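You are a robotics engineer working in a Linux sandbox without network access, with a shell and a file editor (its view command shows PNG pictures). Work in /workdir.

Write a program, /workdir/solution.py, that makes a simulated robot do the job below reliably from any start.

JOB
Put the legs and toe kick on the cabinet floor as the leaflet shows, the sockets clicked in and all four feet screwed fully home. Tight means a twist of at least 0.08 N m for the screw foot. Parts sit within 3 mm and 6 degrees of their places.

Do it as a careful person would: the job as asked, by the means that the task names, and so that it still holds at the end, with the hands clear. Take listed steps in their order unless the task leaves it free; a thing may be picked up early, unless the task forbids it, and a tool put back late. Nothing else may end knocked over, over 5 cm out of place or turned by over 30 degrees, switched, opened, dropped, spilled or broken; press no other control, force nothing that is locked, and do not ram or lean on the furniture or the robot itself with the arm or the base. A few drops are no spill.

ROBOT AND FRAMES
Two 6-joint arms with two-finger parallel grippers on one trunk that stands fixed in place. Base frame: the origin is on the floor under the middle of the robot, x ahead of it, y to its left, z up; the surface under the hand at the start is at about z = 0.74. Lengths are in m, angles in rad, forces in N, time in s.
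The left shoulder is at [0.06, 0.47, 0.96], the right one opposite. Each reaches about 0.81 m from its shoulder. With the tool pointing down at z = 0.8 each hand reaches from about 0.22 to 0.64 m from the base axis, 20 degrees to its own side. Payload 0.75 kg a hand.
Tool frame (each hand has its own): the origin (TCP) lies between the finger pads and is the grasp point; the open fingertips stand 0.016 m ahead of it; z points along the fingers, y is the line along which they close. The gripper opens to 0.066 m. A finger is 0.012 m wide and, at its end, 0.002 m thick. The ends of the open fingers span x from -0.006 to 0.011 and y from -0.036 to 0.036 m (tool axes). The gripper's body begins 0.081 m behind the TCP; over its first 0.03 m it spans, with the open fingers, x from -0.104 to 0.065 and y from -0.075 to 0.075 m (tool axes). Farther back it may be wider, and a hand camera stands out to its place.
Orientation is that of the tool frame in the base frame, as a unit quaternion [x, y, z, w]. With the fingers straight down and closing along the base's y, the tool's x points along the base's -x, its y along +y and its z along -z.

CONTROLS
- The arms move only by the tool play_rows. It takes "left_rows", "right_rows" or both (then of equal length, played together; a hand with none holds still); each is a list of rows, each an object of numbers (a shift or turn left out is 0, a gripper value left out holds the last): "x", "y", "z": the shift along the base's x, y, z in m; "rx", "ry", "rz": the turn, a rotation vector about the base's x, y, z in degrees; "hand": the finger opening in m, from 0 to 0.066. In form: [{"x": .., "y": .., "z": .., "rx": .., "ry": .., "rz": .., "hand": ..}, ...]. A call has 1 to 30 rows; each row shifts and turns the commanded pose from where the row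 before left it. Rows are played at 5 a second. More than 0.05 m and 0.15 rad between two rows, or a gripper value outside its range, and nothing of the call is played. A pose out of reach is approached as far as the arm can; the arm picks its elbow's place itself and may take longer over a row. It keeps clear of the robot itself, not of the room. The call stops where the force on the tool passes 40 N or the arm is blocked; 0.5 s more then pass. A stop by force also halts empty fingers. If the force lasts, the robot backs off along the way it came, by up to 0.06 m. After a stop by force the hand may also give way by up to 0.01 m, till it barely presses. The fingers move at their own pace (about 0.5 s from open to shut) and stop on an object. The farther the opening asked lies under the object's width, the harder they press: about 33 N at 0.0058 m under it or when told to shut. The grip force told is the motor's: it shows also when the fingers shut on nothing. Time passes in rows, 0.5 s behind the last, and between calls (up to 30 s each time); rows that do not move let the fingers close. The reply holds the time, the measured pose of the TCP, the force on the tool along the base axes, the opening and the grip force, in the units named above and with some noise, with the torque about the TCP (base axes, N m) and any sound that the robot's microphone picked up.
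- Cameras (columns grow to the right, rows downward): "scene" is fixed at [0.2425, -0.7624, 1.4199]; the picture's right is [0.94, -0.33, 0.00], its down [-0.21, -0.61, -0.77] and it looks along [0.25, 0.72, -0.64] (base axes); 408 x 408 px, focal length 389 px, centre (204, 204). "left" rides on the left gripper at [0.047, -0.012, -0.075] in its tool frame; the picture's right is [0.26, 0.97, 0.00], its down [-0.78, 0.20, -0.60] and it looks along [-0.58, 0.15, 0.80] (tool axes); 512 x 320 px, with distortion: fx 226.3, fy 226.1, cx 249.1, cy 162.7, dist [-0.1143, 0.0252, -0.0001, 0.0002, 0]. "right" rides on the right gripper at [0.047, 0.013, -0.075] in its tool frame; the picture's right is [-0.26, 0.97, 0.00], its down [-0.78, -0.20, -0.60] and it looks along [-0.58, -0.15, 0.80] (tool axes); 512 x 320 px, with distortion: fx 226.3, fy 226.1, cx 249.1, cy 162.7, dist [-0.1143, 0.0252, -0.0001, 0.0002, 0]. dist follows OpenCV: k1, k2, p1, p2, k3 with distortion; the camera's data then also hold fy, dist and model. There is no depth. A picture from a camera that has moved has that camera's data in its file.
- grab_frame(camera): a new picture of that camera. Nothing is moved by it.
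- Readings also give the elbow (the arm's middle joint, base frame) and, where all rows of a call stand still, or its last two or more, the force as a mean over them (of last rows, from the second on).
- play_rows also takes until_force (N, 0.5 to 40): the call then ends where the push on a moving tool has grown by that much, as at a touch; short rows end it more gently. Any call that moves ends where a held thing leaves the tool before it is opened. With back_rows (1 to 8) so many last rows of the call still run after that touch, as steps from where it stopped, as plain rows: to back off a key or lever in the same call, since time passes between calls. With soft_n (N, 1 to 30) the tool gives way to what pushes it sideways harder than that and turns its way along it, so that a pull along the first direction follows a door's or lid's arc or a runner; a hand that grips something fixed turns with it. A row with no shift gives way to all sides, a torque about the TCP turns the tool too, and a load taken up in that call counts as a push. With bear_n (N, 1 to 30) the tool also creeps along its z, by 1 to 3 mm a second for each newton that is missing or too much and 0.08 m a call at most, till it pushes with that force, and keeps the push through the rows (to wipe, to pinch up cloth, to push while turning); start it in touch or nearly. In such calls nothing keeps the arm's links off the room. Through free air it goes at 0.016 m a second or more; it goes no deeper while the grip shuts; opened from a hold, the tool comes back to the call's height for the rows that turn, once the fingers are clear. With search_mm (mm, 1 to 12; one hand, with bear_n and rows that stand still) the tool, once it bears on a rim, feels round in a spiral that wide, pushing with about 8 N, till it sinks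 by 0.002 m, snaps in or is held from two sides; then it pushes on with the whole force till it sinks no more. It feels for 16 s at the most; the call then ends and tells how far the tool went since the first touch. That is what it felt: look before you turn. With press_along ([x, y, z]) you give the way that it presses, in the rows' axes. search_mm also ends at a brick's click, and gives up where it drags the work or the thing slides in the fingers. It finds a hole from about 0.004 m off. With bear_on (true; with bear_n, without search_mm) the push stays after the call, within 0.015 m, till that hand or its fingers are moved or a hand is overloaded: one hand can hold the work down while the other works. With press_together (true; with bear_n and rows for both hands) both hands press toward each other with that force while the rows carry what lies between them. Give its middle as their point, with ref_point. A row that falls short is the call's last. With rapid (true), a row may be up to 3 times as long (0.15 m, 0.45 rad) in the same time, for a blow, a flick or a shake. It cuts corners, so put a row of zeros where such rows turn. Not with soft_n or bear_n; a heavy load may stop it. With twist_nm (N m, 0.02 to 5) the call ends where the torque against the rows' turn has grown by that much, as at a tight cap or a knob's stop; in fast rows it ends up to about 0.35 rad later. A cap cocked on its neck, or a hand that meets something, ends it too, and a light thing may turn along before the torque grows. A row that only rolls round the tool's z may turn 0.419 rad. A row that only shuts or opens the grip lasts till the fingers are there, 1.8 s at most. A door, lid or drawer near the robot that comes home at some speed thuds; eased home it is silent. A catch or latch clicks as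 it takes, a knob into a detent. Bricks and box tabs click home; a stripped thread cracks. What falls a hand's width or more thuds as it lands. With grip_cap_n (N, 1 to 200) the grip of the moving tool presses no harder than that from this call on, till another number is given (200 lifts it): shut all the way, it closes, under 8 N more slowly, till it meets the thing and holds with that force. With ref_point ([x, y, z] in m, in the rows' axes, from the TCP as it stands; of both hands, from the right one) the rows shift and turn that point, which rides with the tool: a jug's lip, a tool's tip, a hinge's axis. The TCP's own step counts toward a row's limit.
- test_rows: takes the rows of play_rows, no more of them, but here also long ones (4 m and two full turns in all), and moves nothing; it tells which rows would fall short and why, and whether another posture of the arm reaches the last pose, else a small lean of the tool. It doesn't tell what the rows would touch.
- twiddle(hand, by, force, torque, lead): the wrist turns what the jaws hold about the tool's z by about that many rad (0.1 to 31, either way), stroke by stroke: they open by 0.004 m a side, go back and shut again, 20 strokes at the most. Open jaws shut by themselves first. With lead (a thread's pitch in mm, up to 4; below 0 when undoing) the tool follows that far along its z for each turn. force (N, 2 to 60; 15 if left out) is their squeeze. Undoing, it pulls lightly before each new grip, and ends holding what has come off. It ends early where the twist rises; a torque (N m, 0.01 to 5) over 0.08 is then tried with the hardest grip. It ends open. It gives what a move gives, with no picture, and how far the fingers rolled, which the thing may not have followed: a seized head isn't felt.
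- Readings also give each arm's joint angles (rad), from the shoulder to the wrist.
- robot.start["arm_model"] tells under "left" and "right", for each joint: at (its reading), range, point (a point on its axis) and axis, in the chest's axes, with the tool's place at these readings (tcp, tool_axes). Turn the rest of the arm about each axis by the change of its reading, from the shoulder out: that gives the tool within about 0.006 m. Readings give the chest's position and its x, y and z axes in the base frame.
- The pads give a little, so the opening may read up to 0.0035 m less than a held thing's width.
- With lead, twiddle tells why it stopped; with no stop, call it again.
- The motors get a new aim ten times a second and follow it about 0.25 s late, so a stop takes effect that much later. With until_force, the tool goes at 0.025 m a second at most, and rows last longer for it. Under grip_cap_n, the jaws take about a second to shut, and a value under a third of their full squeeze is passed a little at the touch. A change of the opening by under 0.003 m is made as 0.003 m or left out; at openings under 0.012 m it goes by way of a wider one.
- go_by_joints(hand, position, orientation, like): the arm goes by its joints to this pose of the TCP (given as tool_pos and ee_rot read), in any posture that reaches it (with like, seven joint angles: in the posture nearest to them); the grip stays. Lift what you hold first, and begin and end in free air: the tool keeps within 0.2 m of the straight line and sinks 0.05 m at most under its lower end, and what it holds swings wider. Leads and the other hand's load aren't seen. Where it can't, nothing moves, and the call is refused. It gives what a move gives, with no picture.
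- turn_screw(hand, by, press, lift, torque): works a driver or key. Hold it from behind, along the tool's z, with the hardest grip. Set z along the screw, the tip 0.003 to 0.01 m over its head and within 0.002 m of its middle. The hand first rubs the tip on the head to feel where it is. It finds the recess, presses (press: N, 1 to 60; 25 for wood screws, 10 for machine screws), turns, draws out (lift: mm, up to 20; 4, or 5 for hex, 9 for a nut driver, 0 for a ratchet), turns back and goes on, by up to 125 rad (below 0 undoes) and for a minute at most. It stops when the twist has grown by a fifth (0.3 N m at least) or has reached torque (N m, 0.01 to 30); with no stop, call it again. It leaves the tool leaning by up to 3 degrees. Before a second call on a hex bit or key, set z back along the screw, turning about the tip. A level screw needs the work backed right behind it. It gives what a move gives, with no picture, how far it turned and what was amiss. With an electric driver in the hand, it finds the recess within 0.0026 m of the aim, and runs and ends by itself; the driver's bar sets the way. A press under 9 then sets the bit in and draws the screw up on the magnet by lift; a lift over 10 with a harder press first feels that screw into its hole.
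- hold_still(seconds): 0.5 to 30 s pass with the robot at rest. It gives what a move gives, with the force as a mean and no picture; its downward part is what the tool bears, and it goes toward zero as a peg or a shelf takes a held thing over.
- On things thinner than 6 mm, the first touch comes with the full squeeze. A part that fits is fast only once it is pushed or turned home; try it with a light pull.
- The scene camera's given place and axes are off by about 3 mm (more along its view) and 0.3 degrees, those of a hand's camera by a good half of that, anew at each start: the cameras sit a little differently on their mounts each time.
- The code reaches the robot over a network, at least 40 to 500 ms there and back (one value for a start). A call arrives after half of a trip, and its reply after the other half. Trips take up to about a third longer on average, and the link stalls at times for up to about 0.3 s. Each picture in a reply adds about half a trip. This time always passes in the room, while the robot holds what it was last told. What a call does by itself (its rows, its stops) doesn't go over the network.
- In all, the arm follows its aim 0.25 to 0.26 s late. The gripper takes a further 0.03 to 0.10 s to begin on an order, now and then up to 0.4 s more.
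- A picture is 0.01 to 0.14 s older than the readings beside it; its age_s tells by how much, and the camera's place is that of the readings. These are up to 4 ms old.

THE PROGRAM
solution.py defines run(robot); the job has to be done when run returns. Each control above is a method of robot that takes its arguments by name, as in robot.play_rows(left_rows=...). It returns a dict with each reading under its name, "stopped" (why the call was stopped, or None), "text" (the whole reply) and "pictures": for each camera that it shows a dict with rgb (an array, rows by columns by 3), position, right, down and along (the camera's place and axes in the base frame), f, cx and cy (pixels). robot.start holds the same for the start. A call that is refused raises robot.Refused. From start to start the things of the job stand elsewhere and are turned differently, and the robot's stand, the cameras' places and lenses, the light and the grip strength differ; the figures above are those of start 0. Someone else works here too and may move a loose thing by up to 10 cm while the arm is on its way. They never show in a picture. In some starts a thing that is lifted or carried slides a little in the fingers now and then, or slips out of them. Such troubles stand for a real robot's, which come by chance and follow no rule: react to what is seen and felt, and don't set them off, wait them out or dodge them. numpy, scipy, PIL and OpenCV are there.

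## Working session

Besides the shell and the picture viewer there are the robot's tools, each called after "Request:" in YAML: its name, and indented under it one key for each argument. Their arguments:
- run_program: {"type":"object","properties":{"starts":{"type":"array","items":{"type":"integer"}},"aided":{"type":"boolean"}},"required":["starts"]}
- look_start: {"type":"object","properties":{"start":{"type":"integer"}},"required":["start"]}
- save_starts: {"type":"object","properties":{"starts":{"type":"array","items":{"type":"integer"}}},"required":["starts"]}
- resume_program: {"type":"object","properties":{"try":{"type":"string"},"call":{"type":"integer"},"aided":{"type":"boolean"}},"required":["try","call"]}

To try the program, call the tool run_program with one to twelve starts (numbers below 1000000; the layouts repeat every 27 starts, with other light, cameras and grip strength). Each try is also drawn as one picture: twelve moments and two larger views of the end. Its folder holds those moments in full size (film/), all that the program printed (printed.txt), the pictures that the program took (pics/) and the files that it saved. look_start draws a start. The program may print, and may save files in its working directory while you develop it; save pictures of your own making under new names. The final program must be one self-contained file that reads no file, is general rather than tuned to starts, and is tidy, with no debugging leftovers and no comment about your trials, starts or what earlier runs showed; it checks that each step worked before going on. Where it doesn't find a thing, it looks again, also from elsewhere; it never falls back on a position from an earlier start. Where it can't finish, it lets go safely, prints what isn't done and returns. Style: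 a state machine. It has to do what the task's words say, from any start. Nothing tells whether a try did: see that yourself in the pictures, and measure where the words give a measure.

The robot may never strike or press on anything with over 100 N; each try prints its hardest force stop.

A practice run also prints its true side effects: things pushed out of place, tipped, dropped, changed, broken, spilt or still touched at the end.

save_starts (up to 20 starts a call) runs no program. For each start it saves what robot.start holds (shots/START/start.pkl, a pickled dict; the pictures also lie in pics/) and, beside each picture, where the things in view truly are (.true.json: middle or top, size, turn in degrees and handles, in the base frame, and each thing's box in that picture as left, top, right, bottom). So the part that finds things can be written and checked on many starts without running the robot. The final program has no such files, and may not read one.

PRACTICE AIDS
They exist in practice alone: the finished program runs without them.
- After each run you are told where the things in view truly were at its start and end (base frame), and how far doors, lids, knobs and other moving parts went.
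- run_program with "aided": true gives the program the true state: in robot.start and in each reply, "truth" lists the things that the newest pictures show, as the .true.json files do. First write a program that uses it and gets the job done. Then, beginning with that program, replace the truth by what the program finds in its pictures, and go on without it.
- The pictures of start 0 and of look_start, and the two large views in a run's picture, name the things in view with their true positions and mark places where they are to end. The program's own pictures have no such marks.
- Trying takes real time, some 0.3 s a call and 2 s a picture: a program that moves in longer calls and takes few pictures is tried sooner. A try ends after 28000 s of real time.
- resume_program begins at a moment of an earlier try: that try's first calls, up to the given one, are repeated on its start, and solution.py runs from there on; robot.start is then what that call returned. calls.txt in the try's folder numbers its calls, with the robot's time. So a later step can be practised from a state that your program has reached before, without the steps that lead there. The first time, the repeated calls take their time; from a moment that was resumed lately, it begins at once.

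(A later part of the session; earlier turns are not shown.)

```bash
cd /workdir && ls && wc -l src/*.py && cat src/40_arm.py
```

```text
dev
exp
lay.py
mk.py
off.py
pics
plansim.py
runs
sheet.py
shots
solution.py
src
src_bak1
src_bak2
src_bak3
src_bak4
src_bak5
src_bak6
src_bak7
start0
tools.py
v
   133 src/10_geometry.py
   254 src/20_shapes.py
   300 src/40_arm.py
   248 src/50_vision.py
   188 src/55_finders.py
   443 src/60_plan.py
   546 src/70_skills.py
   227 src/80_job.py
  2339 total
# ---------------------------------------------------------------- arms

UPPER_ARM, ELBOW_SET = np.hypot(0.05955, 0.3), np.arctan2(0.05955, 0.3)
FOREARM, WRIST_TO_TCP = 0.3, 0.1997
JOINT_LOW = np.array([-2.9, -1.2, 0.42, -2.9, -1.7, -2.95])
JOINT_HIGH = np.array([2.9, 1.24, 2.9, 2.9, 2.1, 2.95])
SHOULDER_MOST, WRIST_LEAST = 1.21, 0.11
# The straighter the elbow, the larger is the force that the joints' friction reads as.
ELBOW_LEAST, ELBOW_STRETCHED, ELBOW_ON_THE_WAY = 0.58, 0.8, 0.84
STIFFNESS = np.array([32, 200, 170, 7.8, 28, 7.8])
RELUCTANCE = np.array([0.05, 0.1, 0.04, 0.03, 0.03, 0.01])
QUIVER = 0.001 * UP    # a row that shifts this little makes the arm take up small turns in full
OPEN = 0.066
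# How far the true arm may differ from its readings: joint zeros, bending under its own weight,
# link lengths, lean and place of the shoulder, place and aim of the camera.
ERROR_SPREAD = np.repeat([0.02, 0.05, 0.02, 0.01, 0.003, 0.006, 0.006, 0.002, 0.005], [3, 3, 2, 2, 2, 2, 3, 3, 3])


def weight_on(q):
    """Measures of the gravity torque on the second to fifth joint."""
    upper, fore = q[1] + ELBOW_SET, q[1] + q[2]
    hand = np.cos(q[4]) * np.sin(fore) + np.sin(q[4]) * np.cos(q[3]) * np.cos(fore)
    elbow = 1.27 * FOREARM * np.sin(fore) + 0.054 * hand
    return np.array([2.05 * UPPER_ARM * np.sin(upper) + elbow, elbow,
                     -np.sin(q[3]) * np.sin(q[4]) * np.sin(fore),
                     np.cos(q[4]) * np.cos(q[3]) * np.sin(fore) + np.sin(q[4]) * np.cos(fore)])


def sag(q):
    """How far the joints hang beyond their aim."""
    return np.array([0, 0.005 + 0.026 * weight_on(q)[0], 0.006, 0, 0, 0])


def stiction(q):
    """How far the aim must lead a joint before it moves."""
    return np.array([0.003, 0.008 + 0.014 * weight_on(q)[0], 0.006, 0.003, 0.003, 0.004])


class Chain:
    """Kinematics of one arm, from its joint readings to its tool, with a set of errors."""

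    def __init__(self, side, errors=0 * ERROR_SPREAD):
        self.errors = errors
        self.shoulder = Pose(errors[14:17] + [0.06, 0.47 * side, 0.96], matrix_of([*errors[12:14], 0]))
        self.upper, self.fore = UPPER_ARM + errors[10], FOREARM + errors[11]

    def bend(self, q):
        return self.errors[:6] + np.r_[0, self.errors[6:10] * (weight_on(q) - [0.6, 0.35, 0, 0]), 0]

    def pose(self, q):
        q = q + self.bend(q)
        upper, fore = (rot_z(q[0]) @ rot_y(q[1] + angle) for angle in (ELBOW_SET, q[2]))
        hand = fore @ rot_z(q[3]) @ rot_y(q[4]) @ rot_z(q[5])
        return self.shoulder @ Pose((self.upper * upper + self.fore * fore + WRIST_TO_TCP * hand)[:, 2], hand)

    def wrist(self, q):
        return self.pose(q) @ [0, 0, -WRIST_TO_TCP]

    def solve(self, pose):
        """Joint readings for a tool pose, elbow up; a stretched arm if it is too far."""
        pose = self.shoulder.inverse @ pose
        wrist = pose @ [0, 0, -WRIST_TO_TCP]
        cosine = (wrist @ wrist - self.upper ** 2 - self.fore ** 2) / (2 * self.upper * self.fore)
        elbow = np.arccos(np.clip(cosine, -1, 1))
        upper = (np.arctan2(length(wrist[:2]), wrist[2])
                 - np.arctan2(self.fore * np.sin(elbow), self.upper + self.fore * np.cos(elbow)))
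        swing = np.arctan2(wrist[1], wrist[0])
        hand = (rot_z(swing) @ rot_y(upper + elbow)).T @ pose.R
        q = np.array([swing, upper - ELBOW_SET, elbow + ELBOW_SET, np.arctan2(hand[1, 2], hand[0, 2]),
                      np.arccos(np.clip(hand[2, 2], -1, 1)), np.arctan2(hand[2, 1], -hand[2, 0])])
        return q - self.bend(q - self.bend(q))

    def joints(self, pose, elbow=0.0):
        """As solve, but None where the arm cannot take that pose with its elbow bent so far."""
        q = self.solve(pose)
        return q if np.all((q > JOINT_LOW) & (q < JOINT_HIGH)) and q[2] > elbow else None

    def slopes(self, q, tip=Pose([0, 0, 0])):
        """How a frame on the tool shifts and turns with each joint."""
        here = self.pose(q) @ tip
        return np.array([here.way_to(self.pose(q + 1e-4 * d) @ tip) / 1e-4 for d in np.eye(6)]).T


def camera_pose(picture):
    axes = np.array([picture["right"], picture["down"], picture["along"]], float).T
    return Pose(picture["position"], Rotation.from_matrix(axes).as_matrix())


class Arm:
    """One arm: its readings, and moves that allow for the sag and friction of its joints."""

    def __init__(self, robot, name):
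        self.robot, self.name = robot, name
        self.side = 1 if name == "left" else -1
        self.ideal = self.chain = Chain(self.side)
        self.heard, self.mat = "", None
        self.carried = None  # a Thing whose pose is in the tool frame
        self.failed = []     # tool poses of grasps that came to nothing
        self.note(robot.start)
        self.mount = self.ideal.pose(self.q).inverse @ camera_pose(robot.start["pictures"][name])
        self.aim, self.lead = self.q - sag(self.q), np.zeros(6)
        self.adrift = True   # the commanded pose is not known exactly, as after a stop

    def note(self, reply):
        self.q = self.ideal.solve(Pose(reply[self.name + "_tool_pos"],
                                       Rotation.from_quat(reply[self.name + "_ee_rot"]).as_matrix()))
        self.opening = reply[self.name + "_opening"]
        self.force = np.array(reply.get(self.name + "_mean force", reply[self.name + "_contact_force"]))
        self.heard += " ".join(line for line in reply["text"].split("\n") if "heard" in line)

    @property
    def pose(self):
        return self.chain.pose(self.q)

    @property
    def body(self):
        """Points on the hand and its load, in the tool frame."""
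        if not self.carried:
            return hand_shape(OPEN).skin
        return np.vstack([hand_shape(round(self.opening, 3)).skin, self.carried.skin])

    @contextmanager
    def trying(self, tool):
        """Remember a grasp if it comes to nothing, so that another is chosen next time."""
        try:
            yield
        except Trouble:
            self.failed.append(tool)
            raise

    def camera_on(self, chain):
        """The camera's pose in the tool frame."""
        return self.mount.nudged(chain.errors[17:])

    def stance(self, place, tilt=0.0):
        """Tool pose at a place, fingers down but tilted away from the shoulder."""
        away = place - self.chain.shoulder.p
        return Pose(place, rot_z(np.arctan2(away[1], away[0])) @ rot_y(-tilt) @ DOWN)

    def viewpoint(self, target, height, tilt, spin, lean=0):
        """A tool pose at a height from which the camera sees a spot of the table past the fingers.

        The angles are in degrees and mirrored for the right arm; the tilt grows until the arm reaches.
        """
        target = np.array([*target[:2], TABLE])
        twist = rot_x(np.radians(lean * self.side)) @ rot_z(np.radians(-spin * self.side))
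        for angle in np.radians(np.arange(tilt, 70, 5)):
            R = self.stance(target, angle).R @ twist
            eye, sight = R @ self.mount.p, R @ self.mount.R @ [0, -0.3, 1]
            pose = Pose(target - eye - sight * (TABLE - height - eye[2]) / sight[2], R)
            if self.chain.joints(pose, ELBOW_ON_THE_WAY) is not None:
                return pose
        return None

    def engage(self):
        """Command a known pose, which all later rows count from."""
        self.aim, self.lead, self.adrift = self.q - sag(self.q), np.zeros(6), False
        pose = self.ideal.pose(self.aim)
        self.note(self.robot.go_by_joints(hand=self.name, position=pose.p.tolist(),
                                          orientation=Rotation.from_matrix(pose.R).as_quat().tolist()))

    def play(self, aims, hand=None, rest=0, **options):
        """Command these joint aims one after another; returns why that was stopped, if it was."""
        steps, last = [], self.aim
        for aim in aims:
            way = self.ideal.pose(last).way_to(self.ideal.pose(aim))
            turn = 0.13 if abs(aim - last)[:5].any() else 0.3
            count = 1 + int(max(length(way[:3]) / 0.04, length(way[3:]) / turn, abs(aim - last).max() / turn))
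            steps += list(np.linspace(last, aim, count + 1)[1:])
            last = aim
        if rest:
            steps += [self.ideal.solve(self.ideal.pose(last).shifted(QUIVER))] + [last] * rest
        for first in range(0, len(steps), 30):
            rows = []
            for aim in steps[first:first + 30]:
                way = self.ideal.pose(self.aim).way_to(self.ideal.pose(aim))
                rows.append(dict(zip(("x", "y", "z", "rx", "ry", "rz"), np.r_[way[:3], np.degrees(way[3:])].tolist())))
                lead = self.lead + aim + sag(aim) - self.aim - sag(self.aim)
                self.aim, self.lead = aim, np.clip(lead, -stiction(aim), stiction(aim))
            if hand is not None:
                rows[0]["hand"] = float(hand)
            reply = self.robot.play_rows(**{self.name + "_rows": rows}, **options)
            self.note(reply)
            if reply["stopped"]:
                self.aim, self.lead, self.adrift = self.q.copy(), np.zeros(6), True
            if self.carried and self.opening < self.carried.shape.grip_width - 0.006:
                lost, self.carried = self.carried, None
                raise Trouble(f"the {lost.shape.name} slipped out of the {self.name} hand")
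            if reply["stopped"]:
                return reply["stopped"]
        return None

    def stairs(self, path):
        """The path as (joints, heading), with shoulder and elbow taking turns where the arm is stretched.

        There their friction reads as a force that stops the arm, unless both bear the same way:
        up (heading -1) or down (1). Small changes of the elbow, which hardly shift the tool, are left out.
        """
        def with_arm(q, shoulder, elbow):
            moved = np.r_[q[0], shoulder, elbow, q[3:]]
            return self.chain.solve(self.chain.pose(q).shifted(self.chain.wrist(moved) - self.chain.wrist(q)))

        steps = [(self.q, 0)]
        for q in path:
            last = steps[-1][0]
            if min(last[2], q[2]) > ELBOW_STRETCHED - 0.02:
                steps.append((q, 0))
                continue
            if abs(q - last)[2] < 0.03:
                q = with_arm(q, q[1] + (q - last)[2] / 2, last[2])
            marks = np.linspace(last, q, 2 + int(abs(q - last)[2] / 0.08))
            for before, after in zip(marks, marks[1:]):
                corner = with_arm(after, *np.minimum(before, after)[1:3])
                for heading, start, end in ((-1, before, corner), (1, corner, after)):
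                    if (way := abs(end - start)[1:3].max()) > 0.0015:
                        steps += [steps[-1]] + [(start, heading)] * 2 if steps[-1][1] != heading else []
                        steps += [(step, heading) for step in np.linspace(start, end, 2 + int(way / 0.025))[1:]]
            steps.append((q, steps[-1][1]))
        return steps[1:]

    def follow(self, path, **options):
        """Bring the joints themselves along a path, by aims that lead them."""
        aims, last, aim, lead = [], self.q, self.aim, self.lead
        for q, heading in self.stairs(path):
            moves = abs(q - last) > 0.0015
            needed = np.where(moves, np.sign(q - last) * stiction(q), lead)
            if heading:
                needed[1:3] = heading * np.where(moves, stiction(q), np.maximum(heading * lead, 0.6 * stiction(q)))[1:3]
            aim = aim + (q - last) * moves + 0.85 * (needed - lead) - (sag(q) - sag(last))
            aims.append(aim)
            last, lead = np.where(moves, q, last), needed
        stopped = self.play(aims, **options)
        if not stopped:
            self.lead = lead
        return stopped

    def line(self, start, goal, step=0.02):
        """Joint path for a straight way of the tool, or None if part of it is out of reach."""
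        way = start.way_to(goal)
        count = 1 + int(max(length(way[:3]) / step, length(way[3:]) / 0.12))
        path = [self.chain.joints(start.nudged(way * (i + 1) / count)) for i in range(count)]
        return None if any(q is None for q in path) else path

    def move(self, goal, step=0.02, **options):
        path = self.line(self.pose, goal, step)
        if path is None:
            raise Trouble(f"the {self.name} arm does not reach a pose")
        return self.follow(path, **options)

    def settle(self, goal, tip=(0, 0, 0), within=0.0012, tries=4):
        """Correct until a tip on the tool is where the goal puts it; returns the miss.

        The joints do not take small steps well, so a slight lean is accepted to spare them.
        """
        tip = Pose(tip)
        weights = np.array([1, 1, 0.4] + [0.04 + 0.4 * length(tip.p[:2])] * 3)
        for left in range(tries, -1, -1):
            miss = weights * (self.pose @ tip).way_to(goal @ tip)
            if length(miss) < within or not left:
                return length(miss)
            if length(miss) > 0.02:
                self.move(goal, step=0.012, rest=1)
                continue
            slopes = weights[:, None] * self.chain.slopes(self.q, tip)
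            step = np.linalg.solve(slopes.T @ slopes + np.diag(RELUCTANCE ** 2), slopes.T @ miss)
            self.follow([self.q + step], rest=1)

    def lower(self, goal, tip, stride=0.005):
        """Steer a tip straight down, step by step, until it is held up; returns the height that is left."""
        def height():
            return (self.pose @ tip - goal @ tip)[2]

        while (before := height()) > 0.0015:
            step = min(stride, before + 0.001)
            R = self.pose.nudged(0.3 * self.pose.way_to(goal)).R
            if self.move(Pose(goal @ tip + (before - step) * UP - R @ tip, R), step=0.003, rest=1):
                break
            if before - height() < 0.25 * step:
                break
        return height()

    def set_fingers(self, opening):
        self.play([], hand=opening, rest=3)

    def press(self, force):
        """Press straight down with about this force, from where the tool is; 0 eases off."""
        give = -self.chain.slopes(self.q)[2] / STIFFNESS
        lead = np.sign(give * force) * stiction(self.q) * (abs(give) > 2e-4)
        return self.play([self.q - sag(self.q) + give * force + lead], rest=2)

    def roll(self, angle):
        """Turn the last joint alone to this reading."""
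        return self.play([np.r_[self.aim[:5], angle]])

    def turn_pressing(self, force, rolls, twist):
        """Push along the fingers while the last joint goes through these readings, or until it meets a twist."""
        return self.press(0.7 * force) or self.play([self.aim] * 3 + [np.r_[self.aim[:5], roll] for roll in rolls],
                                                    bear_n=force, twist_nm=twist)
```

```bash
cd /workdir && cat src/80_job.py
```

```text
# ---------------------------------------------------------------- the state machine

class State(Enum):
    CALIBRATE = auto()
    SOCKETS = auto()
    LEGS = auto()
    KICK = auto()
    FEET = auto()
    CHECK = auto()
    RECOVER = auto()
    GIVE_UP = auto()
    DONE = auto()


class Job(Worker):
    """Each state's method does one piece of work and returns the next state."""

    MOST_TROUBLES, MOST_STEPS = 14, 90

    def __init__(self, robot):
        super().__init__(robot)
        self.state, self.troubles, self.steps = State.CALIBRATE, 0, 0

    def run(self):
        while self.state is not State.DONE:
            self.step()

    def step(self):
        handler = getattr(self, "on_" + self.state.name.lower())
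        self.steps += 1
        try:
            self.state = handler()
        except Surprise as surprise:
            print(f"{self.state.name}: {surprise}")
        except Exception as trouble:   # also a refused call, or a picture that nothing can be made of
            print(f"{self.state.name}: {trouble}")
            self.troubles += 1
            self.state = State.RECOVER
        if self.state is not State.DONE and (self.troubles > self.MOST_TROUBLES or self.steps > self.MOST_STEPS):
            self.state = State.GIVE_UP

    def next_stage(self):
        """The first of the leaflet's steps that is not finished."""
        scene = self.scene
        for unfinished, state in ((scene.open_holes(SOCKET), State.SOCKETS), (scene.open_holes(LEG), State.LEGS),
                                  (not scene.kick_down, State.KICK), (len(scene.tight) < 4, State.FEET)):
            if unfinished:
                return state
        return State.CHECK

    def on_calibrate(self):
        self.take_stock(self.calibrate())
        return self.next_stage()

    def on_sockets(self):
        self.work_on(SOCKET)
        return self.next_stage()

    def on_legs(self):
        self.work_on(LEG)
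        return self.next_stage()

    def on_kick(self):
        if self.scene.kick_hung:
            self.check_kick()
        elif self.scene.kick is None:
            raise Trouble("the toe kick is not found")
        elif not self.bring_floor_near():
            plan = plan_hanging(self.scene, hanging_grasps(self.scene, self.arms), self.scene.kick.pose)
            if plan is None:
                self.stage_kick()
            else:
                _, arm, grasp = plan
                self.pick_kick(arm, grasp, grasp)
                self.hang_kick(arm)
        return self.next_stage()

    def on_feet(self):
        loose = [hole for hole in range(4) if (FOOT, hole) in self.scene.placed and hole not in self.scene.tight]
        if loose:
            self.screw(self.arm_for(loose[0]), loose[0])
        else:
            self.work_on(FOOT)
        return self.next_stage()

    def on_check(self):
        """Look over the finished work and take the hands away."""
        scene = self.scene
        for arm in sorted(self.arms, key=lambda arm: abs(arm.pose.p[1])):
            self.use(arm)
            views = self.watch(arm)
            for hole in range(4):
                if self.arm_for(hole) is arm and not self.is_home(views, hole):
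                    scene.tight.remove(hole)
            self.park(arm)
        if len(scene.tight) < 4:
            raise Trouble("a foot is not fully home")
        return State.DONE

    def on_recover(self):
        for arm in self.arms:
            self.free_hand(arm)
        if self.scene.floor is None:
            return State.CALIBRATE
        self.take_stock()
        return self.next_stage()

    def on_give_up(self):
        """Set down what is held, take the hands away and tell what is left to do."""
        for arm, action in product(self.arms, (self.free_hand, self.lay_down, self.park)):
            with suppress(Exception):
                action(arm)
        scene = self.scene
        left = [f"{part.name} not in place ({len(holes)} of 4)" for part in PARTS if (holes := scene.open_holes(part))]
        if not scene.kick_down:
            left.append("toe kick not in place")
        if len(scene.tight) < 4:
            left.append(f"foot not tight ({4 - len(scene.tight)} of 4)")
        print("Not done:", ", ".join(left or ["the last look over the work"]))
        return State.DONE

    # ------------------------------------------------------------ choosing what to do

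    def free_hand(self, arm):
        """Get a hand away from the work, empty; what it carries goes back to where it was taken."""
        if not arm.carried:
            if arm.pose.p[2] < TABLE + 0.2:
                self.let_go(arm)
            return arm.engage()
        arm.move(over(arm.pose, 0.02), step=0.008, rest=1)
        if arm.carried.shape is KICK:
            return self.stand_kick(arm, self.origin[1])
        return self.set_down(arm, *self.origin, checked=False)

    def lay_down(self, arm):
        """Lower what a hand still holds on to whatever is under it."""
        if arm.carried:
            arm.lower(over(arm.pose, TABLE - (arm.pose @ arm.body)[:, 2].min()), np.zeros(3))
            self.let_go(arm)

    def arm_for(self, hole):
        return min(self.arms, key=lambda arm: reach_to(arm, self.scene.floor.pose @ HOLES[hole]))

    def work_on(self, part):
        """Put in one part of a kind, or do what has to come first."""
        scene = self.scene
        spots = {hole: scene.floor.pose @ HOLES[hole] for hole in scene.open_holes(part)}
        holes = [hole for hole, spot in spots.items() if reach_to(self.arm_for(hole), spot) < EASY_REACH + 0.01]
        if (part is not SOCKET or not holes) and self.bring_floor_near():
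            return None
        loose = [thing for thing in scene.loose if thing.shape is part]
        if not loose:
            raise Trouble(f"a {part.name} is not found")
        pairs = sorted(product(loose, holes or spots), key=lambda pair: length(pair[0].pose.p - spots[pair[1]]))
        for thing, hole in pairs:
            arm = self.arm_for(hole)
            cost, tool = best_turn(arm, thing.pose, part_grasp(part), scene.things(but=thing))
            if cost < 2 and stands(thing.pose):
                self.pick(arm, thing, tool)
                return self.insert(arm, hole)
        for thing, hole in pairs:
            plan = plan_move(scene, self.arms, thing, self.arm_for(hole), spots[hole])
            if plan:
                return self.move_part(thing, *plan)
        if self.bring_floor_near():
            return None
        for thing in loose:
            blockers, room = in_the_way(scene, self.arms, thing)
            if blockers:
                return self.move_aside(blockers, room)
        raise Trouble(f"no {part.name} can be reached")

    def bring_floor_near(self):
        """Do one thing toward having all holes in easy reach; False if they already are."""
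        scene = self.scene
        if worst_reach(self.arms, scene.floor.pose) < EASY_REACH + 0.01:
            return False
        way, blockers = plan_floor(scene, self.arms)
        if blockers:
            self.move_aside(blockers, [Thing(FLOOR, pose) for pose in way[::-2]])
            return True
        handle = way and plan_handle(scene, self.arms, way)
        if not handle:
            raise Trouble("the cabinet floor cannot be brought into reach")
        self.lead_floor(*handle, way)
        return True

    def move_aside(self, blockers, keep_out):
        for thing in blockers:
            plan = thing.shape is not KICK and plan_move(self.scene, self.arms, thing, keep_out=keep_out)
            if plan:
                return self.move_part(thing, *plan)
        if self.scene.kick not in blockers:
            raise Trouble("a part that is in the way cannot be moved")
        return self.stage_kick(keep_out)

    def stage_kick(self, keep_out=()):
        """Bring the toe kick toward a place where a hand can take it by its middle, or make room for that.

        A far toe kick is drawn by its end or taken aslant; where it stands square, it may be in
        the rack, which lets it lean only a little.
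        """
        scene = self.scene
        standing = stands(scene.kick.pose)
        square = standing and abs(wrap(scene.kick.pose.yaw + np.pi / 2)) < 0.05
        for leans in ((0, 5), (0, 5, 12, 18, 25, 32, 40)):
            picks = kick_picks(scene, self.arms, (0, 0.025, 0.045, 0.06), leans)
            slide = standing and plan_kick_slide(scene, kick_picks(scene, self.arms, [0.147], leans))
            if (picks or slide) if square else (picks and picks[0][0] < STRAINED):
                break
        if slide and (not picks or slide[0] < picks[0][0]):
            lane = [Thing(KICK, pose) for pose in slide[-1][::-3]]
            blockers = [thing for thing in scene.loose if gap(thing.skin + 0.02 * UP, lane) < 0.008]
            return self.move_aside(blockers, lane) if blockers else self.slide_kick(*slide[1:])
        picks = picks or ring_picks(scene, self.arms) or kick_picks(scene, self.arms, (0, 0.03, 0.06), (46, 52, 58))
        plan = picks and plan_kick_move(scene, self.arms, picks, keep_out)
        if not plan:
            raise Trouble("the toe kick cannot be brought into reach")
        arm, grasp, held, place, blockers = plan
        if blockers:
            return self.move_aside(blockers, [Thing(KICK, place)])
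        self.pick_kick(arm, grasp, held)
        return self.stand_kick(arm, place)


def run(robot):
    Job(robot).run()
```

```bash
cd /workdir && grep -n "adrift\|engage" src/*.py && cat mk.py
```

```text
src/40_arm.py:102:        self.adrift = True   # the commanded pose is not known exactly, as after a stop
src/40_arm.py:155:    def engage(self):
src/40_arm.py:157:        self.aim, self.lead, self.adrift = self.q - sag(self.q), np.zeros(6), False
src/40_arm.py:185:                self.aim, self.lead, self.adrift = self.q.copy(), np.zeros(6), True
src/70_skills.py:38:            if arm.adrift:
src/70_skills.py:39:                arm.engage()
src/70_skills.py:355:            arm.engage()
src/80_job.py:129:            return arm.engage()
"""mk.py [clean] [resume=RUN:CALL] [stop=expr] [v] [extra=file]"""
import sys,glob
o=dict(a.split('=',1) if '=' in a else (a,'1') for a in sys.argv[1:])
s='\n\n'.join(open(f).read().strip('\n')+'\n' for f in sorted(glob.glob('/workdir/src/*.py')))
if 'clean' not in o:
    r=o.get('resume'); r=r and [(x.split(':')[0],int(x.split(':')[1])) for x in r.split(',')]
    s+='\nRESUME=%r\nVERBOSE=%r\nSTOP=lambda job:%s\n'%(r,'v' in o,o.get('stop','False'))
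    s+='TRACED="pick set_down insert push_home check_seated screw stroke lead_floor slide_kick pick_kick stand_kick hang_kick seat_kick watch_kick check_kick is_home take_stock read_scene approach".split()\n'
    s+='QUIET="foot_at_rest fit_floor fit_carried fit_part fit_raised_kick fit_kick ring_rise kick_miss spot_kick settle lower".split()\n'
    s+='DROP=%s\n'%o.get('drop','None')
    if 'extra' in o: s+=open(o['extra']).read()
    s+=open('/workdir/dev/harness.py').read()
open('/workdir/solution.py','w').write(s)
```

```bash
cd /workdir && cat src/70_skills.py
```

```text
# ---------------------------------------------------------------- skills

# Looks at the floor for the calibration: height, tilt, spin, lean.
FLOOR_LOOKS = ((1.05, 10, 0), (1.02, 15, 75), (1.0, 25, 150), (0.94, 0, 30), (0.92, 25, 0), (0.98, 10, -20, 20),
               (1.02, 15, -75), (1.0, 25, -150))
# Looks at an arm's own half of the table: spot, height, tilt, spin.
TABLE_LOOKS = (((0.42, 0.03), 1.05, 10, 0), ((0.62, 0.12), 1.03, 10, -45), ((0.64, 0.30), 1.02, 0, 0),
               ((0.62, 0.44), 1.02, 0, 50), ((0.40, 0.42), 1.04, -15, 0), ((0.38, 0.28), 1.02, 0, 60))
OTHER_LOOKS = (((0.66, 0.0), 1.02, 20, 20), ((0.70, 0.22), 1.0, 10, 70), ((0.56, 0.50), 1.02, 0, -70),
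               ((0.32, 0.50), 1.02, -10, -60), ((0.30, 0.12), 1.02, 0, 90))
TABLE_SPOTS = lattice(np.arange(0.2, 0.8, 0.004), np.arange(-0.62, 0.62, 0.004), [TABLE])
FLOOR_DOUBT = (0.004, 0.004, 0.001, 0.004, 0.004, 0.02)
# Offsets to try in turn where a thing does not go in.
SEARCH = [0.0004 * max(n - 1, 0) * rot_z(2.4 * n)[0] for n in range(8)]
KICK_SLANT = 0.07
ROLL_RANGE = 2.8
SCREWING_HEIGHT = FOOT.height + 0.002
TIGHT = 0.1


class Worker:
    """The two arms, the scene as they know it, and what they can do in it."""

    def __init__(self, robot):
        self.robot, self.scene = robot, Scene()
        self.arms = [Arm(robot, "left"), Arm(robot, "right")]
        self.origin = None   # poses of the tool and of the carried thing when that was taken

    # ------------------------------------------------------------ getting about

    def other(self, arm):
        return self.arms[arm is self.arms[0]]

    def travel(self, arm, goal, opening=OPEN):
        """Take a hand and its load to a pose, clear of all known things."""
        things = self.scene.things() if self.scene.floor else []
        for _ in range(5):
            if arm.adrift:
                arm.engage()
            path = route(arm, goal, things, 0.016 if arm.carried else 0.03)
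            if not arm.follow(path, rest=1, hand=None if arm.carried else opening):
                return
        raise Trouble(f"the {arm.name} arm is held up")

    def park(self, arm):
        rest = arm.stance(np.array([0.3, 0.42 * arm.side, 1.02]))
        if length(arm.pose.p - rest.p) > 0.06:
            self.travel(arm, rest)

    def use(self, arm):
        self.park(self.other(arm))

    def approach(self, arm, tool, up):
        """The last way down to a grasp."""
        arm.move(tool.shifted(0.012 * up), step=0.012)
        arm.move(tool, step=0.006, rest=1)
        if arm.settle(tool, within=0.0015) > 0.004:
            raise Trouble(f"the {arm.name} hand did not get to its grasp")

    def grip(self, arm, shape, tool, up=UP):
        """Go to a grasp and shut the fingers; if they catch on something wider, try a little higher."""
        opening = arm.opening
        for rise in (0, 0.004):
            self.approach(arm, tool.shifted(rise * up), up)
            arm.set_fingers(0.0)
            if abs(arm.opening - shape.grip_width) < 0.004:
                return
            if arm.opening < shape.grip_width:
                break
            arm.set_fingers(min(opening, OPEN))
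        raise Trouble(f"the {arm.name} hand missed the {shape.name}")

    def let_go(self, arm):
        arm.carried = None
        arm.set_fingers(KICK_OPENING if arm.opening < 0.02 else OPEN)
        path = next(filter(None, (arm.line(arm.pose, over(arm.pose, HOVER * share)) for share in (1, 0.6, 0.3))), [])
        arm.follow(path, rest=1)

    # ------------------------------------------------------------ looking

    def look(self, arm):
        return View(arm, self.robot.grab_frame(camera=arm.name)["pictures"][arm.name])

    def look_round(self, looks):
        views = []
        for arm in sorted(self.arms, key=lambda arm: abs(arm.pose.p[1])):
            self.use(arm)
            for (x, y), *angles in looks:
                self.travel(arm, arm.viewpoint((x, y * arm.side), *angles))
                views.append(self.look(arm))
        return views

    def calibrate(self):
        """Look at the floor in many postures and work out the errors of both arms."""
        sightings, floor = [], None
        for arm in self.arms:
            self.use(arm)
            for angles in FLOOR_LOOKS:
                target = [0.41, 0, 0] if floor is None else floor.p
                self.travel(arm, arm.viewpoint(target + 0.03 * arm.side * np.array([0, 1, 0]), *angles))
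                view = self.look(arm)
                guess = floor if sightings and sightings[-1][0].arm is arm else spot_floor([view])
                fit = fit_floor(view, guess)
                if fit.share > 0.7 and fit.count > 60:
                    sightings.append((view, fit))
                    floor = calibrate(self.arms, sightings, guess if floor is None else floor)
            if sum(view.arm is arm for view, _ in sightings) < len(FLOOR_LOOKS) - 2:
                raise Trouble("the cabinet floor was not seen well")
        views = [view for view, _ in sightings]
        for view in views:
            view.update()
        self.scene.floor = Thing(FLOOR, floor)
        behind = (floor @ FLOOR.skin)[:, 0].max()
        self.scene.rack = Thing(RACK, upright(behind + 0.002, floor.p[1]))
        return views

    def take_stock(self, views=()):
        """Find the floor, the toe kick and all loose parts; what is missing is sought from elsewhere."""
        views = list(views)
        for looks in (TABLE_LOOKS, OTHER_LOOKS):
            views += self.look_round(looks)
            if self.read_scene(views):
                return
        self.note_fallen_feet(views)

    def note_fallen_feet(self, views):
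        """A foot on its rim shows poorly from afar; what is most like one is noted, for a look from close by."""
        scene = self.scene
        missing = len(scene.open_holes(FOOT)) - sum(thing.shape is FOOT for thing in scene.loose)
        others = scene.built() + scene.movable()
        scene.loose += spot_parts(FOOT, views, others, self.table_spots(FOOT_REACH - 0.04), missing, 0.22, 0.15)

    def table_spots(self, reach):
        spots = self.scene.supports(TABLE_SPOTS)
        return spots[np.min([reach_to(arm, spots) for arm in self.arms], 0) < reach]

    def read_scene(self, views):
        """Bring the scene up to date from these pictures; tells whether everything was found."""
        scene = self.scene
        scene.table = scene.table or spot_table(views)
        for guess in (lambda: scene.floor.pose, lambda: spot_floor(views)):
            scene.floor.pose = guess()
            sights = floor_sights(views, scene.floor.pose, scene.built(), [])
            fit = Fit(sights, scene.floor.pose, LEVEL_TWISTS, (0.01, 0.01, 0.05), (8, 5, 3, 2))
            if fit.share > 0.55:
                scene.floor.pose = fit.pose
                break
        else:
            return False
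        complete, scene.kick, scene.loose = True, None, []
        if not scene.kick_hung and not scene.open_holes(LEG):
            scene.kick_hung = spot_hung_kick(scene.floor.pose @ KICK_SEAT, views) is not None
        if not scene.kick_hung:
            pose = spot_kick(views, scene.built())
            scene.kick, complete = pose and Thing(KICK, pose), pose is not None
        for (below, part), hole in product(zip(PARTS, PARTS[1:]), range(4)):
            if (below, hole) in scene.placed and spot_parts(part, views, [], scene.mounted(part, hole).pose.p[None], 1):
                scene.placed.add((part, hole))
        in_holes = [scene.mounted(SOCKET, hole).pose.p + 0.004 * UP for hole in scene.open_holes(SOCKET)]
        others = scene.built() + scene.movable()
        for part in PARTS:
            spots = np.vstack([self.table_spots(FOOT_REACH if part is FOOT else np.inf)] + in_holes)
            wanted = len(scene.open_holes(part))
            found = spot_parts(part, views, others, spots, wanted)
            scene.loose += found
            complete &= len(found) == wanted
        return complete

    def see_floor(self, view):
        """The floor's pose as this view has it, which is what counts for the hand that took it."""
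        scene = self.scene
        fit = fit_floor(view, scene.floor.pose, scene.built(), scene.movable(), FLOOR_DOUBT)
        if fit.share < 0.6 or fit.count < 25:
            raise Trouble("the cabinet floor is not where it was")
        scene.floor.pose = level(fit.pose)
        return fit.pose

    def see_loose(self, view, thing):
        """Find a loose part from close by; returns how far it is from where it was thought to be."""
        part, known, others = thing.shape, thing.pose, self.scene.built() + self.scene.movable(but=thing)
        under = np.r_[(known @ part.head)[:2], thing.skin[:, 2].min()]
        spots = under + lattice(*[np.arange(-0.024, 0.025, 0.002)] * 2, [0])
        if part is FOOT:
            found = [foot_at_rest(seen.pose, self.scene.support(seen.pose.p), view, others)
                     for seen in spot_parts(part, [view], others, spots, 1, 0.15, 0.15)]
        else:
            found = [seen.pose for seen in spot_parts(part, [view], others, spots, 1, 0.2)]
        if not any(found):
            raise Trouble(f"the {part.name} is not where it was")
        thing.pose = found[0]
        if length(thing.pose.R[:, 2] - known.R[:, 2]) > 0.25:
            raise Surprise(f"a {part.name} lies otherwise than was thought")
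        shift = thing.pose @ part.head - known @ part.head
        thing.pose = known.shifted(shift)
        return length(shift)

    def see_carried(self, view):
        carried = view.arm.carried
        pose = fit_carried(view, carried)
        if pose is None:
            raise Trouble(f"the {carried.shape.name} sits badly in the hand")
        carried.pose = pose

    def check_surroundings(self, view, place):
        """Make sure that no unknown part stands near a place."""
        spots = self.scene.supports(place + lattice(*[np.arange(-0.06, 0.061, 0.004)] * 2, [0]))
        for part in PARTS:
            if spot_parts(part, [view], self.scene.built() + self.scene.movable(), spots, 1):
                raise Trouble(f"a {part.name} has been moved")

    # ------------------------------------------------------------ small parts

    def pick(self, arm, thing, tool):
        scene, grasp = self.scene, thing.pose.inverse @ tool
        self.use(arm)
        with arm.trying(tool):
            for _ in range(3):
                self.travel(arm, lookout(thing.pose @ grasp))
                view = self.look(arm)
                if self.see_loose(view, thing) < 0.008:
                    break
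                if effort(arm, thing.pose @ grasp, OPEN, scene.things(but=thing)) == np.inf:
                    raise Trouble(f"the {thing.shape.name} needs another grasp")
            self.check_surroundings(view, thing.pose.p)
            if (thing.pose @ grasp).R[2, 2] > -0.95:
                self.travel(arm, over(thing.pose @ grasp, 0.03))
            self.grip(arm, thing.shape, thing.pose @ grasp)
        scene.loose.remove(thing)
        arm.carried = Thing(thing.shape, arm.pose.inverse @ thing.pose)
        self.origin = thing.pose @ grasp, thing.pose
        arm.move(over(arm.pose, 0.02), step=0.01)

    def presenting(self, arm, place):
        """The tool pose that stands the carried part at a place, turned no more than needed."""
        part = arm.pose @ arm.carried.pose
        return Pose(place.p, matrix_of(np.cross(part.R[:, 2], place.R[:, 2])) @ part.R) @ arm.carried.pose.inverse

    def set_down(self, arm, tool, place, checked=True):
        self.travel(arm, over(tool, 0.02))
        view = self.look(arm)
        if checked:
            self.see_carried(view)
            view.cover(Thing(arm.carried.shape, view.tool @ arm.carried.pose))
            self.check_surroundings(view, place.p)
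        else:
            arm.carried.pose = fit_carried(view, arm.carried) or arm.carried.pose
        tool, part = self.presenting(arm, place), arm.carried.shape
        arm.move(over(tool, 0.008), step=0.008, rest=1)
        arm.lower(over(tool, -0.003), arm.carried.pose.p)
        self.let_go(arm)
        self.scene.loose.append(Thing(part, place))

    def move_part(self, thing, arm, pick, rest):
        place = rest @ pick.inverse @ thing.pose
        self.pick(arm, thing, pick)
        self.set_down(arm, rest, place)

    def seating(self, arm, part, hole, grasp):
        """The tool pose that holds a part in its seat, turned so that the camera looks across the floor."""
        scene = self.scene
        cost, tool = best_turn(arm, scene.mounted(part, hole).pose, grasp, scene.things(but_hole=hole),
                               scene.floor.pose.R @ unit(HOLES[hole]))
        if cost == np.inf:
            raise Trouble(f"the seat of a {part.name} is out of reach")
        return tool

    def beside(self, arm, tool):
        """A pose near one over a socket, where a black leg is not seen against the black socket."""
        poses = [tool @ Pose(shift) for shift in ([-0.05, 0, 0], [0, 0.06, 0], [0, -0.06, 0], [-0.03, 0, -0.09])]
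        poses = [pose for pose in poses if arm.chain.joints(pose, ELBOW_STRETCHED) is not None]
        return max(poses + [tool], key=lambda pose: min(gap(pose @ arm.body, self.scene.things()), 0.02))

    def insert(self, arm, hole):
        """Put the carried part into its seat over a hole; a socket is pressed until it clicks."""
        scene, part = self.scene, arm.carried.shape
        seat, depth = scene.seat(part, hole), SEAT_DEPTH[part]
        above = over(self.seating(arm, part, hole, arm.carried.pose.inverse), depth + 0.018)
        for offset in SEARCH:
            if part is LEG:
                self.travel(arm, self.beside(arm, above))
                self.see_carried(self.look(arm))
            self.travel(arm, above)
            view = self.look(arm)
            if part is not LEG:
                self.see_carried(view)
            view.cover(Thing(part, view.tool @ arm.carried.pose))
            tool, tip = self.presenting(arm, self.see_floor(view) @ seat).shifted(offset), arm.carried.pose.p
            arm.move(over(tool, depth + 0.010), step=0.008, rest=1)
            arm.settle(over(tool, depth + 0.007), tip, tries=2)
            if self.push_home(arm, tool, arm.lower(tool, tip)):
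                break
            arm.press(0)
            arm.move(over(tool, depth + 0.016), step=0.008, rest=1)
        else:
            raise Trouble(f"the {part.name} does not go in")
        arm.press(0)
        scene.placed.add((part, hole))
        self.let_go(arm)
        self.check_seated(arm, part, hole)

    def push_home(self, arm, tool, left):
        """Press the carried part down what is left of its way; tells whether it got there."""
        part = arm.carried.shape
        if part is SOCKET:
            arm.heard = ""
            for force in (10, 18, 25, 31):
                if arm.press(force) or "snap" in arm.heard:
                    break
            return "snap" in arm.heard
        if left > SEAT_DEPTH[part] - 0.004:
            return False
        arm.press(5)
        return arm.pose.p[2] - tool.p[2] < 0.004

    def check_seated(self, arm, part, hole):
        """Look whether a part is in its seat, if need be also from farther off."""
        scene, here = self.scene, arm.pose
        for spin in (None, 0, 70):
            if spin is not None:
                self.travel(arm, arm.viewpoint(scene.floor.pose @ (0.6 * HOLES[hole]), 1.02, 10, spin))
            view = self.look(arm)
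            seat = self.see_floor(view) @ scene.seat(part, hole)
            fit = fit_part(part, seat, [view], scene.built(but_hole=hole), (0.002, 0.002, 0.004))
            if fit.share > 0.42 and length(fit.pose.p - seat.p) < 0.005:
                return None if spin is None else self.travel(arm, here)
        if part is not SOCKET and not scene.turned[hole]:
            scene.placed.remove((part, hole))
        raise Trouble(f"the {part.name} is not in its seat")

    def is_home(self, views, hole):
        """Whether these views, placed true to the floor, show a foot at its full depth."""
        seat = self.scene.mounted(FOOT, hole).pose
        fit = best_fit(fit_part(FOOT_HEAD, over(seat, rise), views, spread=(0.0005, 0.0005, 0.005))
                       for rise in (0, THREAD_LENGTH))
        return fit.share > 0.4 and (fit.pose.p - seat.p)[2] < 0.003

    def screw(self, arm, hole):
        """Turn a foot home, stroke by stroke. It is pressed down so that its leg does not turn along."""
        scene = self.scene
        self.use(arm)
        above = over(self.seating(arm, FOOT, hole, part_grasp(FOOT)))
        self.travel(arm, above)
        self.check_seated(arm, FOOT, hole)
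        for _ in range(8):
            arm.roll(-ROLL_RANGE)
            seat = scene.mounted(FOOT, hole).pose
            fit = fit_part(FOOT, seat, [self.look(arm)])
            if fit.share < 0.5:
                raise Trouble("a foot is not in its seat")
            shift, lean = (fit.pose.p - seat.p) * [1, 1, 0], matrix_of(np.cross(UP, arm.pose.R[:, 2]))
            scene.floor.pose = scene.floor.pose.shifted(shift)
            self.grip(arm, FOOT, Pose(seat.p + shift + SCREWING_HEIGHT * UP, lean @ arm.pose.R))
            tight = self.stroke(arm, hole)
            self.let_go(arm)
            arm.engage()
            if tight:
                self.travel(arm, above)
                self.check_seated(arm, FOOT, hole)
                scene.tight.add(hole)
                return
        raise Trouble("a foot does not get tight")

    def stroke(self, arm, hole):
        """Turn the gripped foot as far as the wrist goes; tells whether it has become tight.

        Past the thread's end each stroke presses harder, since the leg must be turning along.
        """
        turned, begin = self.scene.turned, arm.q[5]
        force = np.interp(turned[hole] - THREAD_TURN, [-2, 0, 12], [17, 21, 28])
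        stopped = arm.turn_pressing(force, [ROLL_RANGE - 0.5], TIGHT)
        turned[hole] += arm.q[5] - begin
        tight = "torque" in (stopped or "") and turned[hole] > THREAD_TURN - 0.5
        if tight:
            arm.turn_pressing(max(force, 21), np.linspace(arm.q[5], min(arm.q[5] + 0.6, ROLL_RANGE), 12), 1.25 * TIGHT)
        arm.press(0)
        return tight

    # ------------------------------------------------------------ the floor

    def lead_floor(self, arm, hole, grasp, way):
        """Slide and turn the floor by a socket that is clicked in, for as long as it keeps to the way."""
        scene = self.scene
        self.use(arm)
        self.travel(arm, over(scene.floor.pose @ grasp))
        expected = scene.floor.pose
        seen = self.see_floor(self.look(arm))
        if length(seen.p - expected.p) > 0.01:
            raise Trouble("the cabinet floor has been moved")
        self.grip(arm, SOCKET, seen @ grasp)
        lift = (arm.pose.p[2] + 0.001 - (way[0] @ grasp).p[2]) * UP
        pivot = Pose(HOLES[hole])
        for first in range(0, len(way), 6):
            path = [arm.chain.solve((pose @ grasp).shifted(lift)) for pose in way[first:first + 6]]
            stopped = arm.follow(path, rest=2)
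            view, expected, fits = self.look(arm), level(arm.pose @ grasp.inverse), []
            for slip in np.arange(-3, 4) * 0.06:
                scene.floor.pose = expected @ pivot @ Pose([0, 0, 0], rot_z(slip)) @ pivot.inverse
                fits.append(fit_floor(view, scene.floor.pose, scene.built(), spread=FLOOR_DOUBT))
            scene.floor.pose = level(best_fit(fits).pose)
            if stopped or length(scene.floor.pose.p - expected.p) > 0.015:
                break
        arm.press(0)
        self.let_go(arm)
        self.see_floor(self.look(arm))

    # ------------------------------------------------------------ the toe kick

    def grip_kick(self, arm, grasp):
        scene, kick = self.scene, self.scene.kick
        self.use(arm)
        up, others = kick_upward(kick.pose, grasp), scene.built() + scene.loose
        views, guesses = [], [kick.pose]
        with arm.trying(kick.pose @ grasp):
            for pose in (arm.viewpoint(kick.pose @ (grasp.p * [0.6, 0, 0]), 0.98, 10, -20),
                         (kick.pose @ grasp).shifted(HOVER * up)):
                self.travel(arm, pose, kick_opening(grasp) if views else OPEN)
                views.append(self.look(arm))
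                fit = fit_kick(guesses, views[-1:], others)
                if fit.share < 0.5:
                    raise Trouble("the toe kick is not where it was")
                lengthwise = (fit.pose.inverse @ fit_kick([fit.pose], views, others).pose.p)[0]
                kick.pose = fit.pose @ Pose([lengthwise, 0, 0])
                guesses.append(kick.pose)
            tool = kick.pose @ grasp
            if abs(grasp.R[2, 1]) > 0.7:   # a board that has fallen far off is first drawn in by its top edge
                hook = backed(kick.pose @ over(grasp, 0.004), 0.005)
                self.approach(arm, hook, up)
                tool = hook.shifted(-0.05 * unit(kick.pose.R[:, 2] * [1, 1, 0]))
                arm.move(tool, step=0.006)
            self.grip(arm, RINGS if by_ring(grasp) else KICK, tool, up)

    def pick_kick(self, arm, grasp, held):
        self.grip_kick(arm, grasp)
        if self.scene.floor.distance(self.scene.kick.pose.p) > 0.02:
            self.origin = None, self.scene.kick.pose
        self.scene.kick, arm.carried = None, Thing(KICK, held.inverse)
        arm.move(over(arm.pose, 0.05), step=0.01)

    def slide_kick(self, arm, grasp, held, way):
        kick = self.scene.kick
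        self.grip_kick(arm, grasp)
        slid, rest = (kick.pose @ way[0].inverse @ pose for pose in way[-2:])
        stopped = arm.move(over(arm.pose.shifted(slid.p - kick.pose.p), 0.001), step=0.01, rest=2)
        if held is not grasp:
            arm.move(over(rest @ held, 0.004), step=0.005, rest=1)
            arm.lower(over(rest @ held, -0.008), np.zeros(3))
        kick.pose = level(arm.pose @ held.inverse)
        self.let_go(arm)
        if stopped:
            raise Trouble("the toe kick does not slide")

    def stand_kick(self, arm, place):
        self.origin = tool, _ = place @ arm.carried.pose.inverse, place
        self.travel(arm, over(tool, 0.06))
        arm.move(over(tool, 0.02), step=0.008, rest=1)
        arm.lower(over(tool, -0.035), arm.carried.pose.p)
        self.let_go(arm)
        self.scene.kick = Thing(KICK, place)

    def watch(self, watcher, held=()):
        """Two views of the front legs from the side, placed true to the floor."""
        scene, views = self.scene, []
        for post in sorted(watching_posts(scene, watcher), key=lambda post: length(post.p - watcher.pose.p)):
            if length(watcher.pose.p - post.p) > 0.02:
                self.travel(watcher, post)
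            view = self.look(watcher)
            view.cover(Thing(hand_shape(KICK.grip_width), self.other(watcher).pose))
            floor = fit_floor(view, scene.floor.pose, scene.built(), scene.loose + list(held), FLOOR_DOUBT)
            if floor.share < 0.6:
                raise Trouble("the cabinet floor is not where it was")
            view.pose = scene.floor.pose @ floor.pose.inverse @ view.pose
            views.append(view)
        return views

    def watch_kick(self, arm):
        """The pose of the carried toe kick, as the other hand sees it."""
        swings = [arm.pose @ Pose([0, 0, 0], rot_y(swing)) @ arm.carried.pose for swing in both_ways([0, 0.08, 0.16])]
        fit = fit_raised_kick(swings, self.watch(self.other(arm), [Thing(KICK, arm.pose @ arm.carried.pose)]))
        if fit.share < 0.5:
            raise Trouble("the toe kick sits badly in the hand")
        arm.carried.pose = arm.pose.inverse @ fit.pose
        return fit.pose

    def hang_kick(self, arm):
        """Lower the carried toe kick over the front legs, aslant, so that its rings go on one by one."""
        scene = self.scene
        seat = scene.floor.pose @ KICK_SEAT
        tops = seat @ RING_MOUTHS + KICK_RISE * UP

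        def tool(ring, first):
            """The tool pose that puts a ring's mouth on its leg, the first ring being the lower."""
            R = seat.R @ rot_y(KICK_SLANT * np.sign(RING_MOUTHS[first, 0]))
            return Pose(tops[ring] - R @ RING_MOUTHS[ring], R) @ arm.carried.pose.inverse

        first = reach_to(arm, tops).argmin()
        self.travel(arm, over(tool(first, first), 0.02))
        tries = {0: iter(SEARCH), 1: iter(SEARCH)}
        while not (on := (self.watch_kick(arm) @ RING_MOUTHS - tops)[:, 2] < -0.003).all():
            first = on.argmax() if on.any() else first
            ring = 1 - first if on.any() else first
            offset = next(tries[ring], None)
            if offset is None:
                raise Trouble("the toe kick does not go over the legs")
            goal, tip = tool(ring, first).shifted(offset), arm.carried.pose @ RING_MOUTHS[ring]
            if (arm.pose @ tip - tops[ring])[2] < 0.004:
                arm.move(over(arm.pose, 0.006), step=0.004, rest=1)
            arm.move(over(goal, 0.009), step=0.008, rest=1)
            arm.settle(over(goal, 0.007), tip, tries=2)
            arm.lower(over(goal, -0.008), tip)
        self.seat_kick(arm)

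    def seat_kick(self, arm):
        """Bring the toe kick down its legs; after each look it is set upright and centred anew."""
        scene = self.scene
        seat = scene.floor.pose @ KICK_SEAT
        for _ in range(4):
            goal, height = seat @ arm.carried.pose.inverse, (arm.pose @ arm.carried.pose.p - seat.p)[2]
            arm.move(over(goal, np.clip(height, 0.008, KICK_RISE - 0.02)), step=0.004, rest=1)
            arm.lower(over(goal, -0.003), arm.carried.pose.p, 0.007)
            if kick_miss(seat, self.watch_kick(arm)) < 0.0018:
                break
        arm.press(5)
        arm.press(0)
        scene.kick_hung = True
        self.let_go(arm)

    def check_kick(self):
        """Look whether the toe kick is all the way down its legs; if not, take it again and seat it."""
        scene = self.scene
        seat = scene.floor.pose @ KICK_SEAT
        watcher = min(self.arms, key=lambda arm: min(length(post.p - arm.pose.p)
                                                     for post in watching_posts(scene, arm)))
        self.use(watcher)
        pose = spot_hung_kick(seat, self.watch(watcher))
        if pose is None:
            scene.kick_hung = False
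            raise Trouble("the toe kick is not on the legs")
        scene.kick_down = kick_miss(seat, pose) < 0.0026
        if not scene.kick_down:
            _, arm, grasp = hanging_grasps(scene, self.arms)[0]
            rise = (pose @ BETWEEN_RINGS - seat @ BETWEEN_RINGS)[2]
            self.use(arm)
            self.travel(arm, over(seat @ grasp, rise + HOVER), min(KICK_OPENING + 0.06 * pose.lean, OPEN))
            self.grip(arm, KICK, over(self.see_floor(self.look(arm)) @ KICK_SEAT @ grasp, rise))
            scene.kick_hung, arm.carried = False, Thing(KICK, grasp.inverse)
            self.seat_kick(arm)
```

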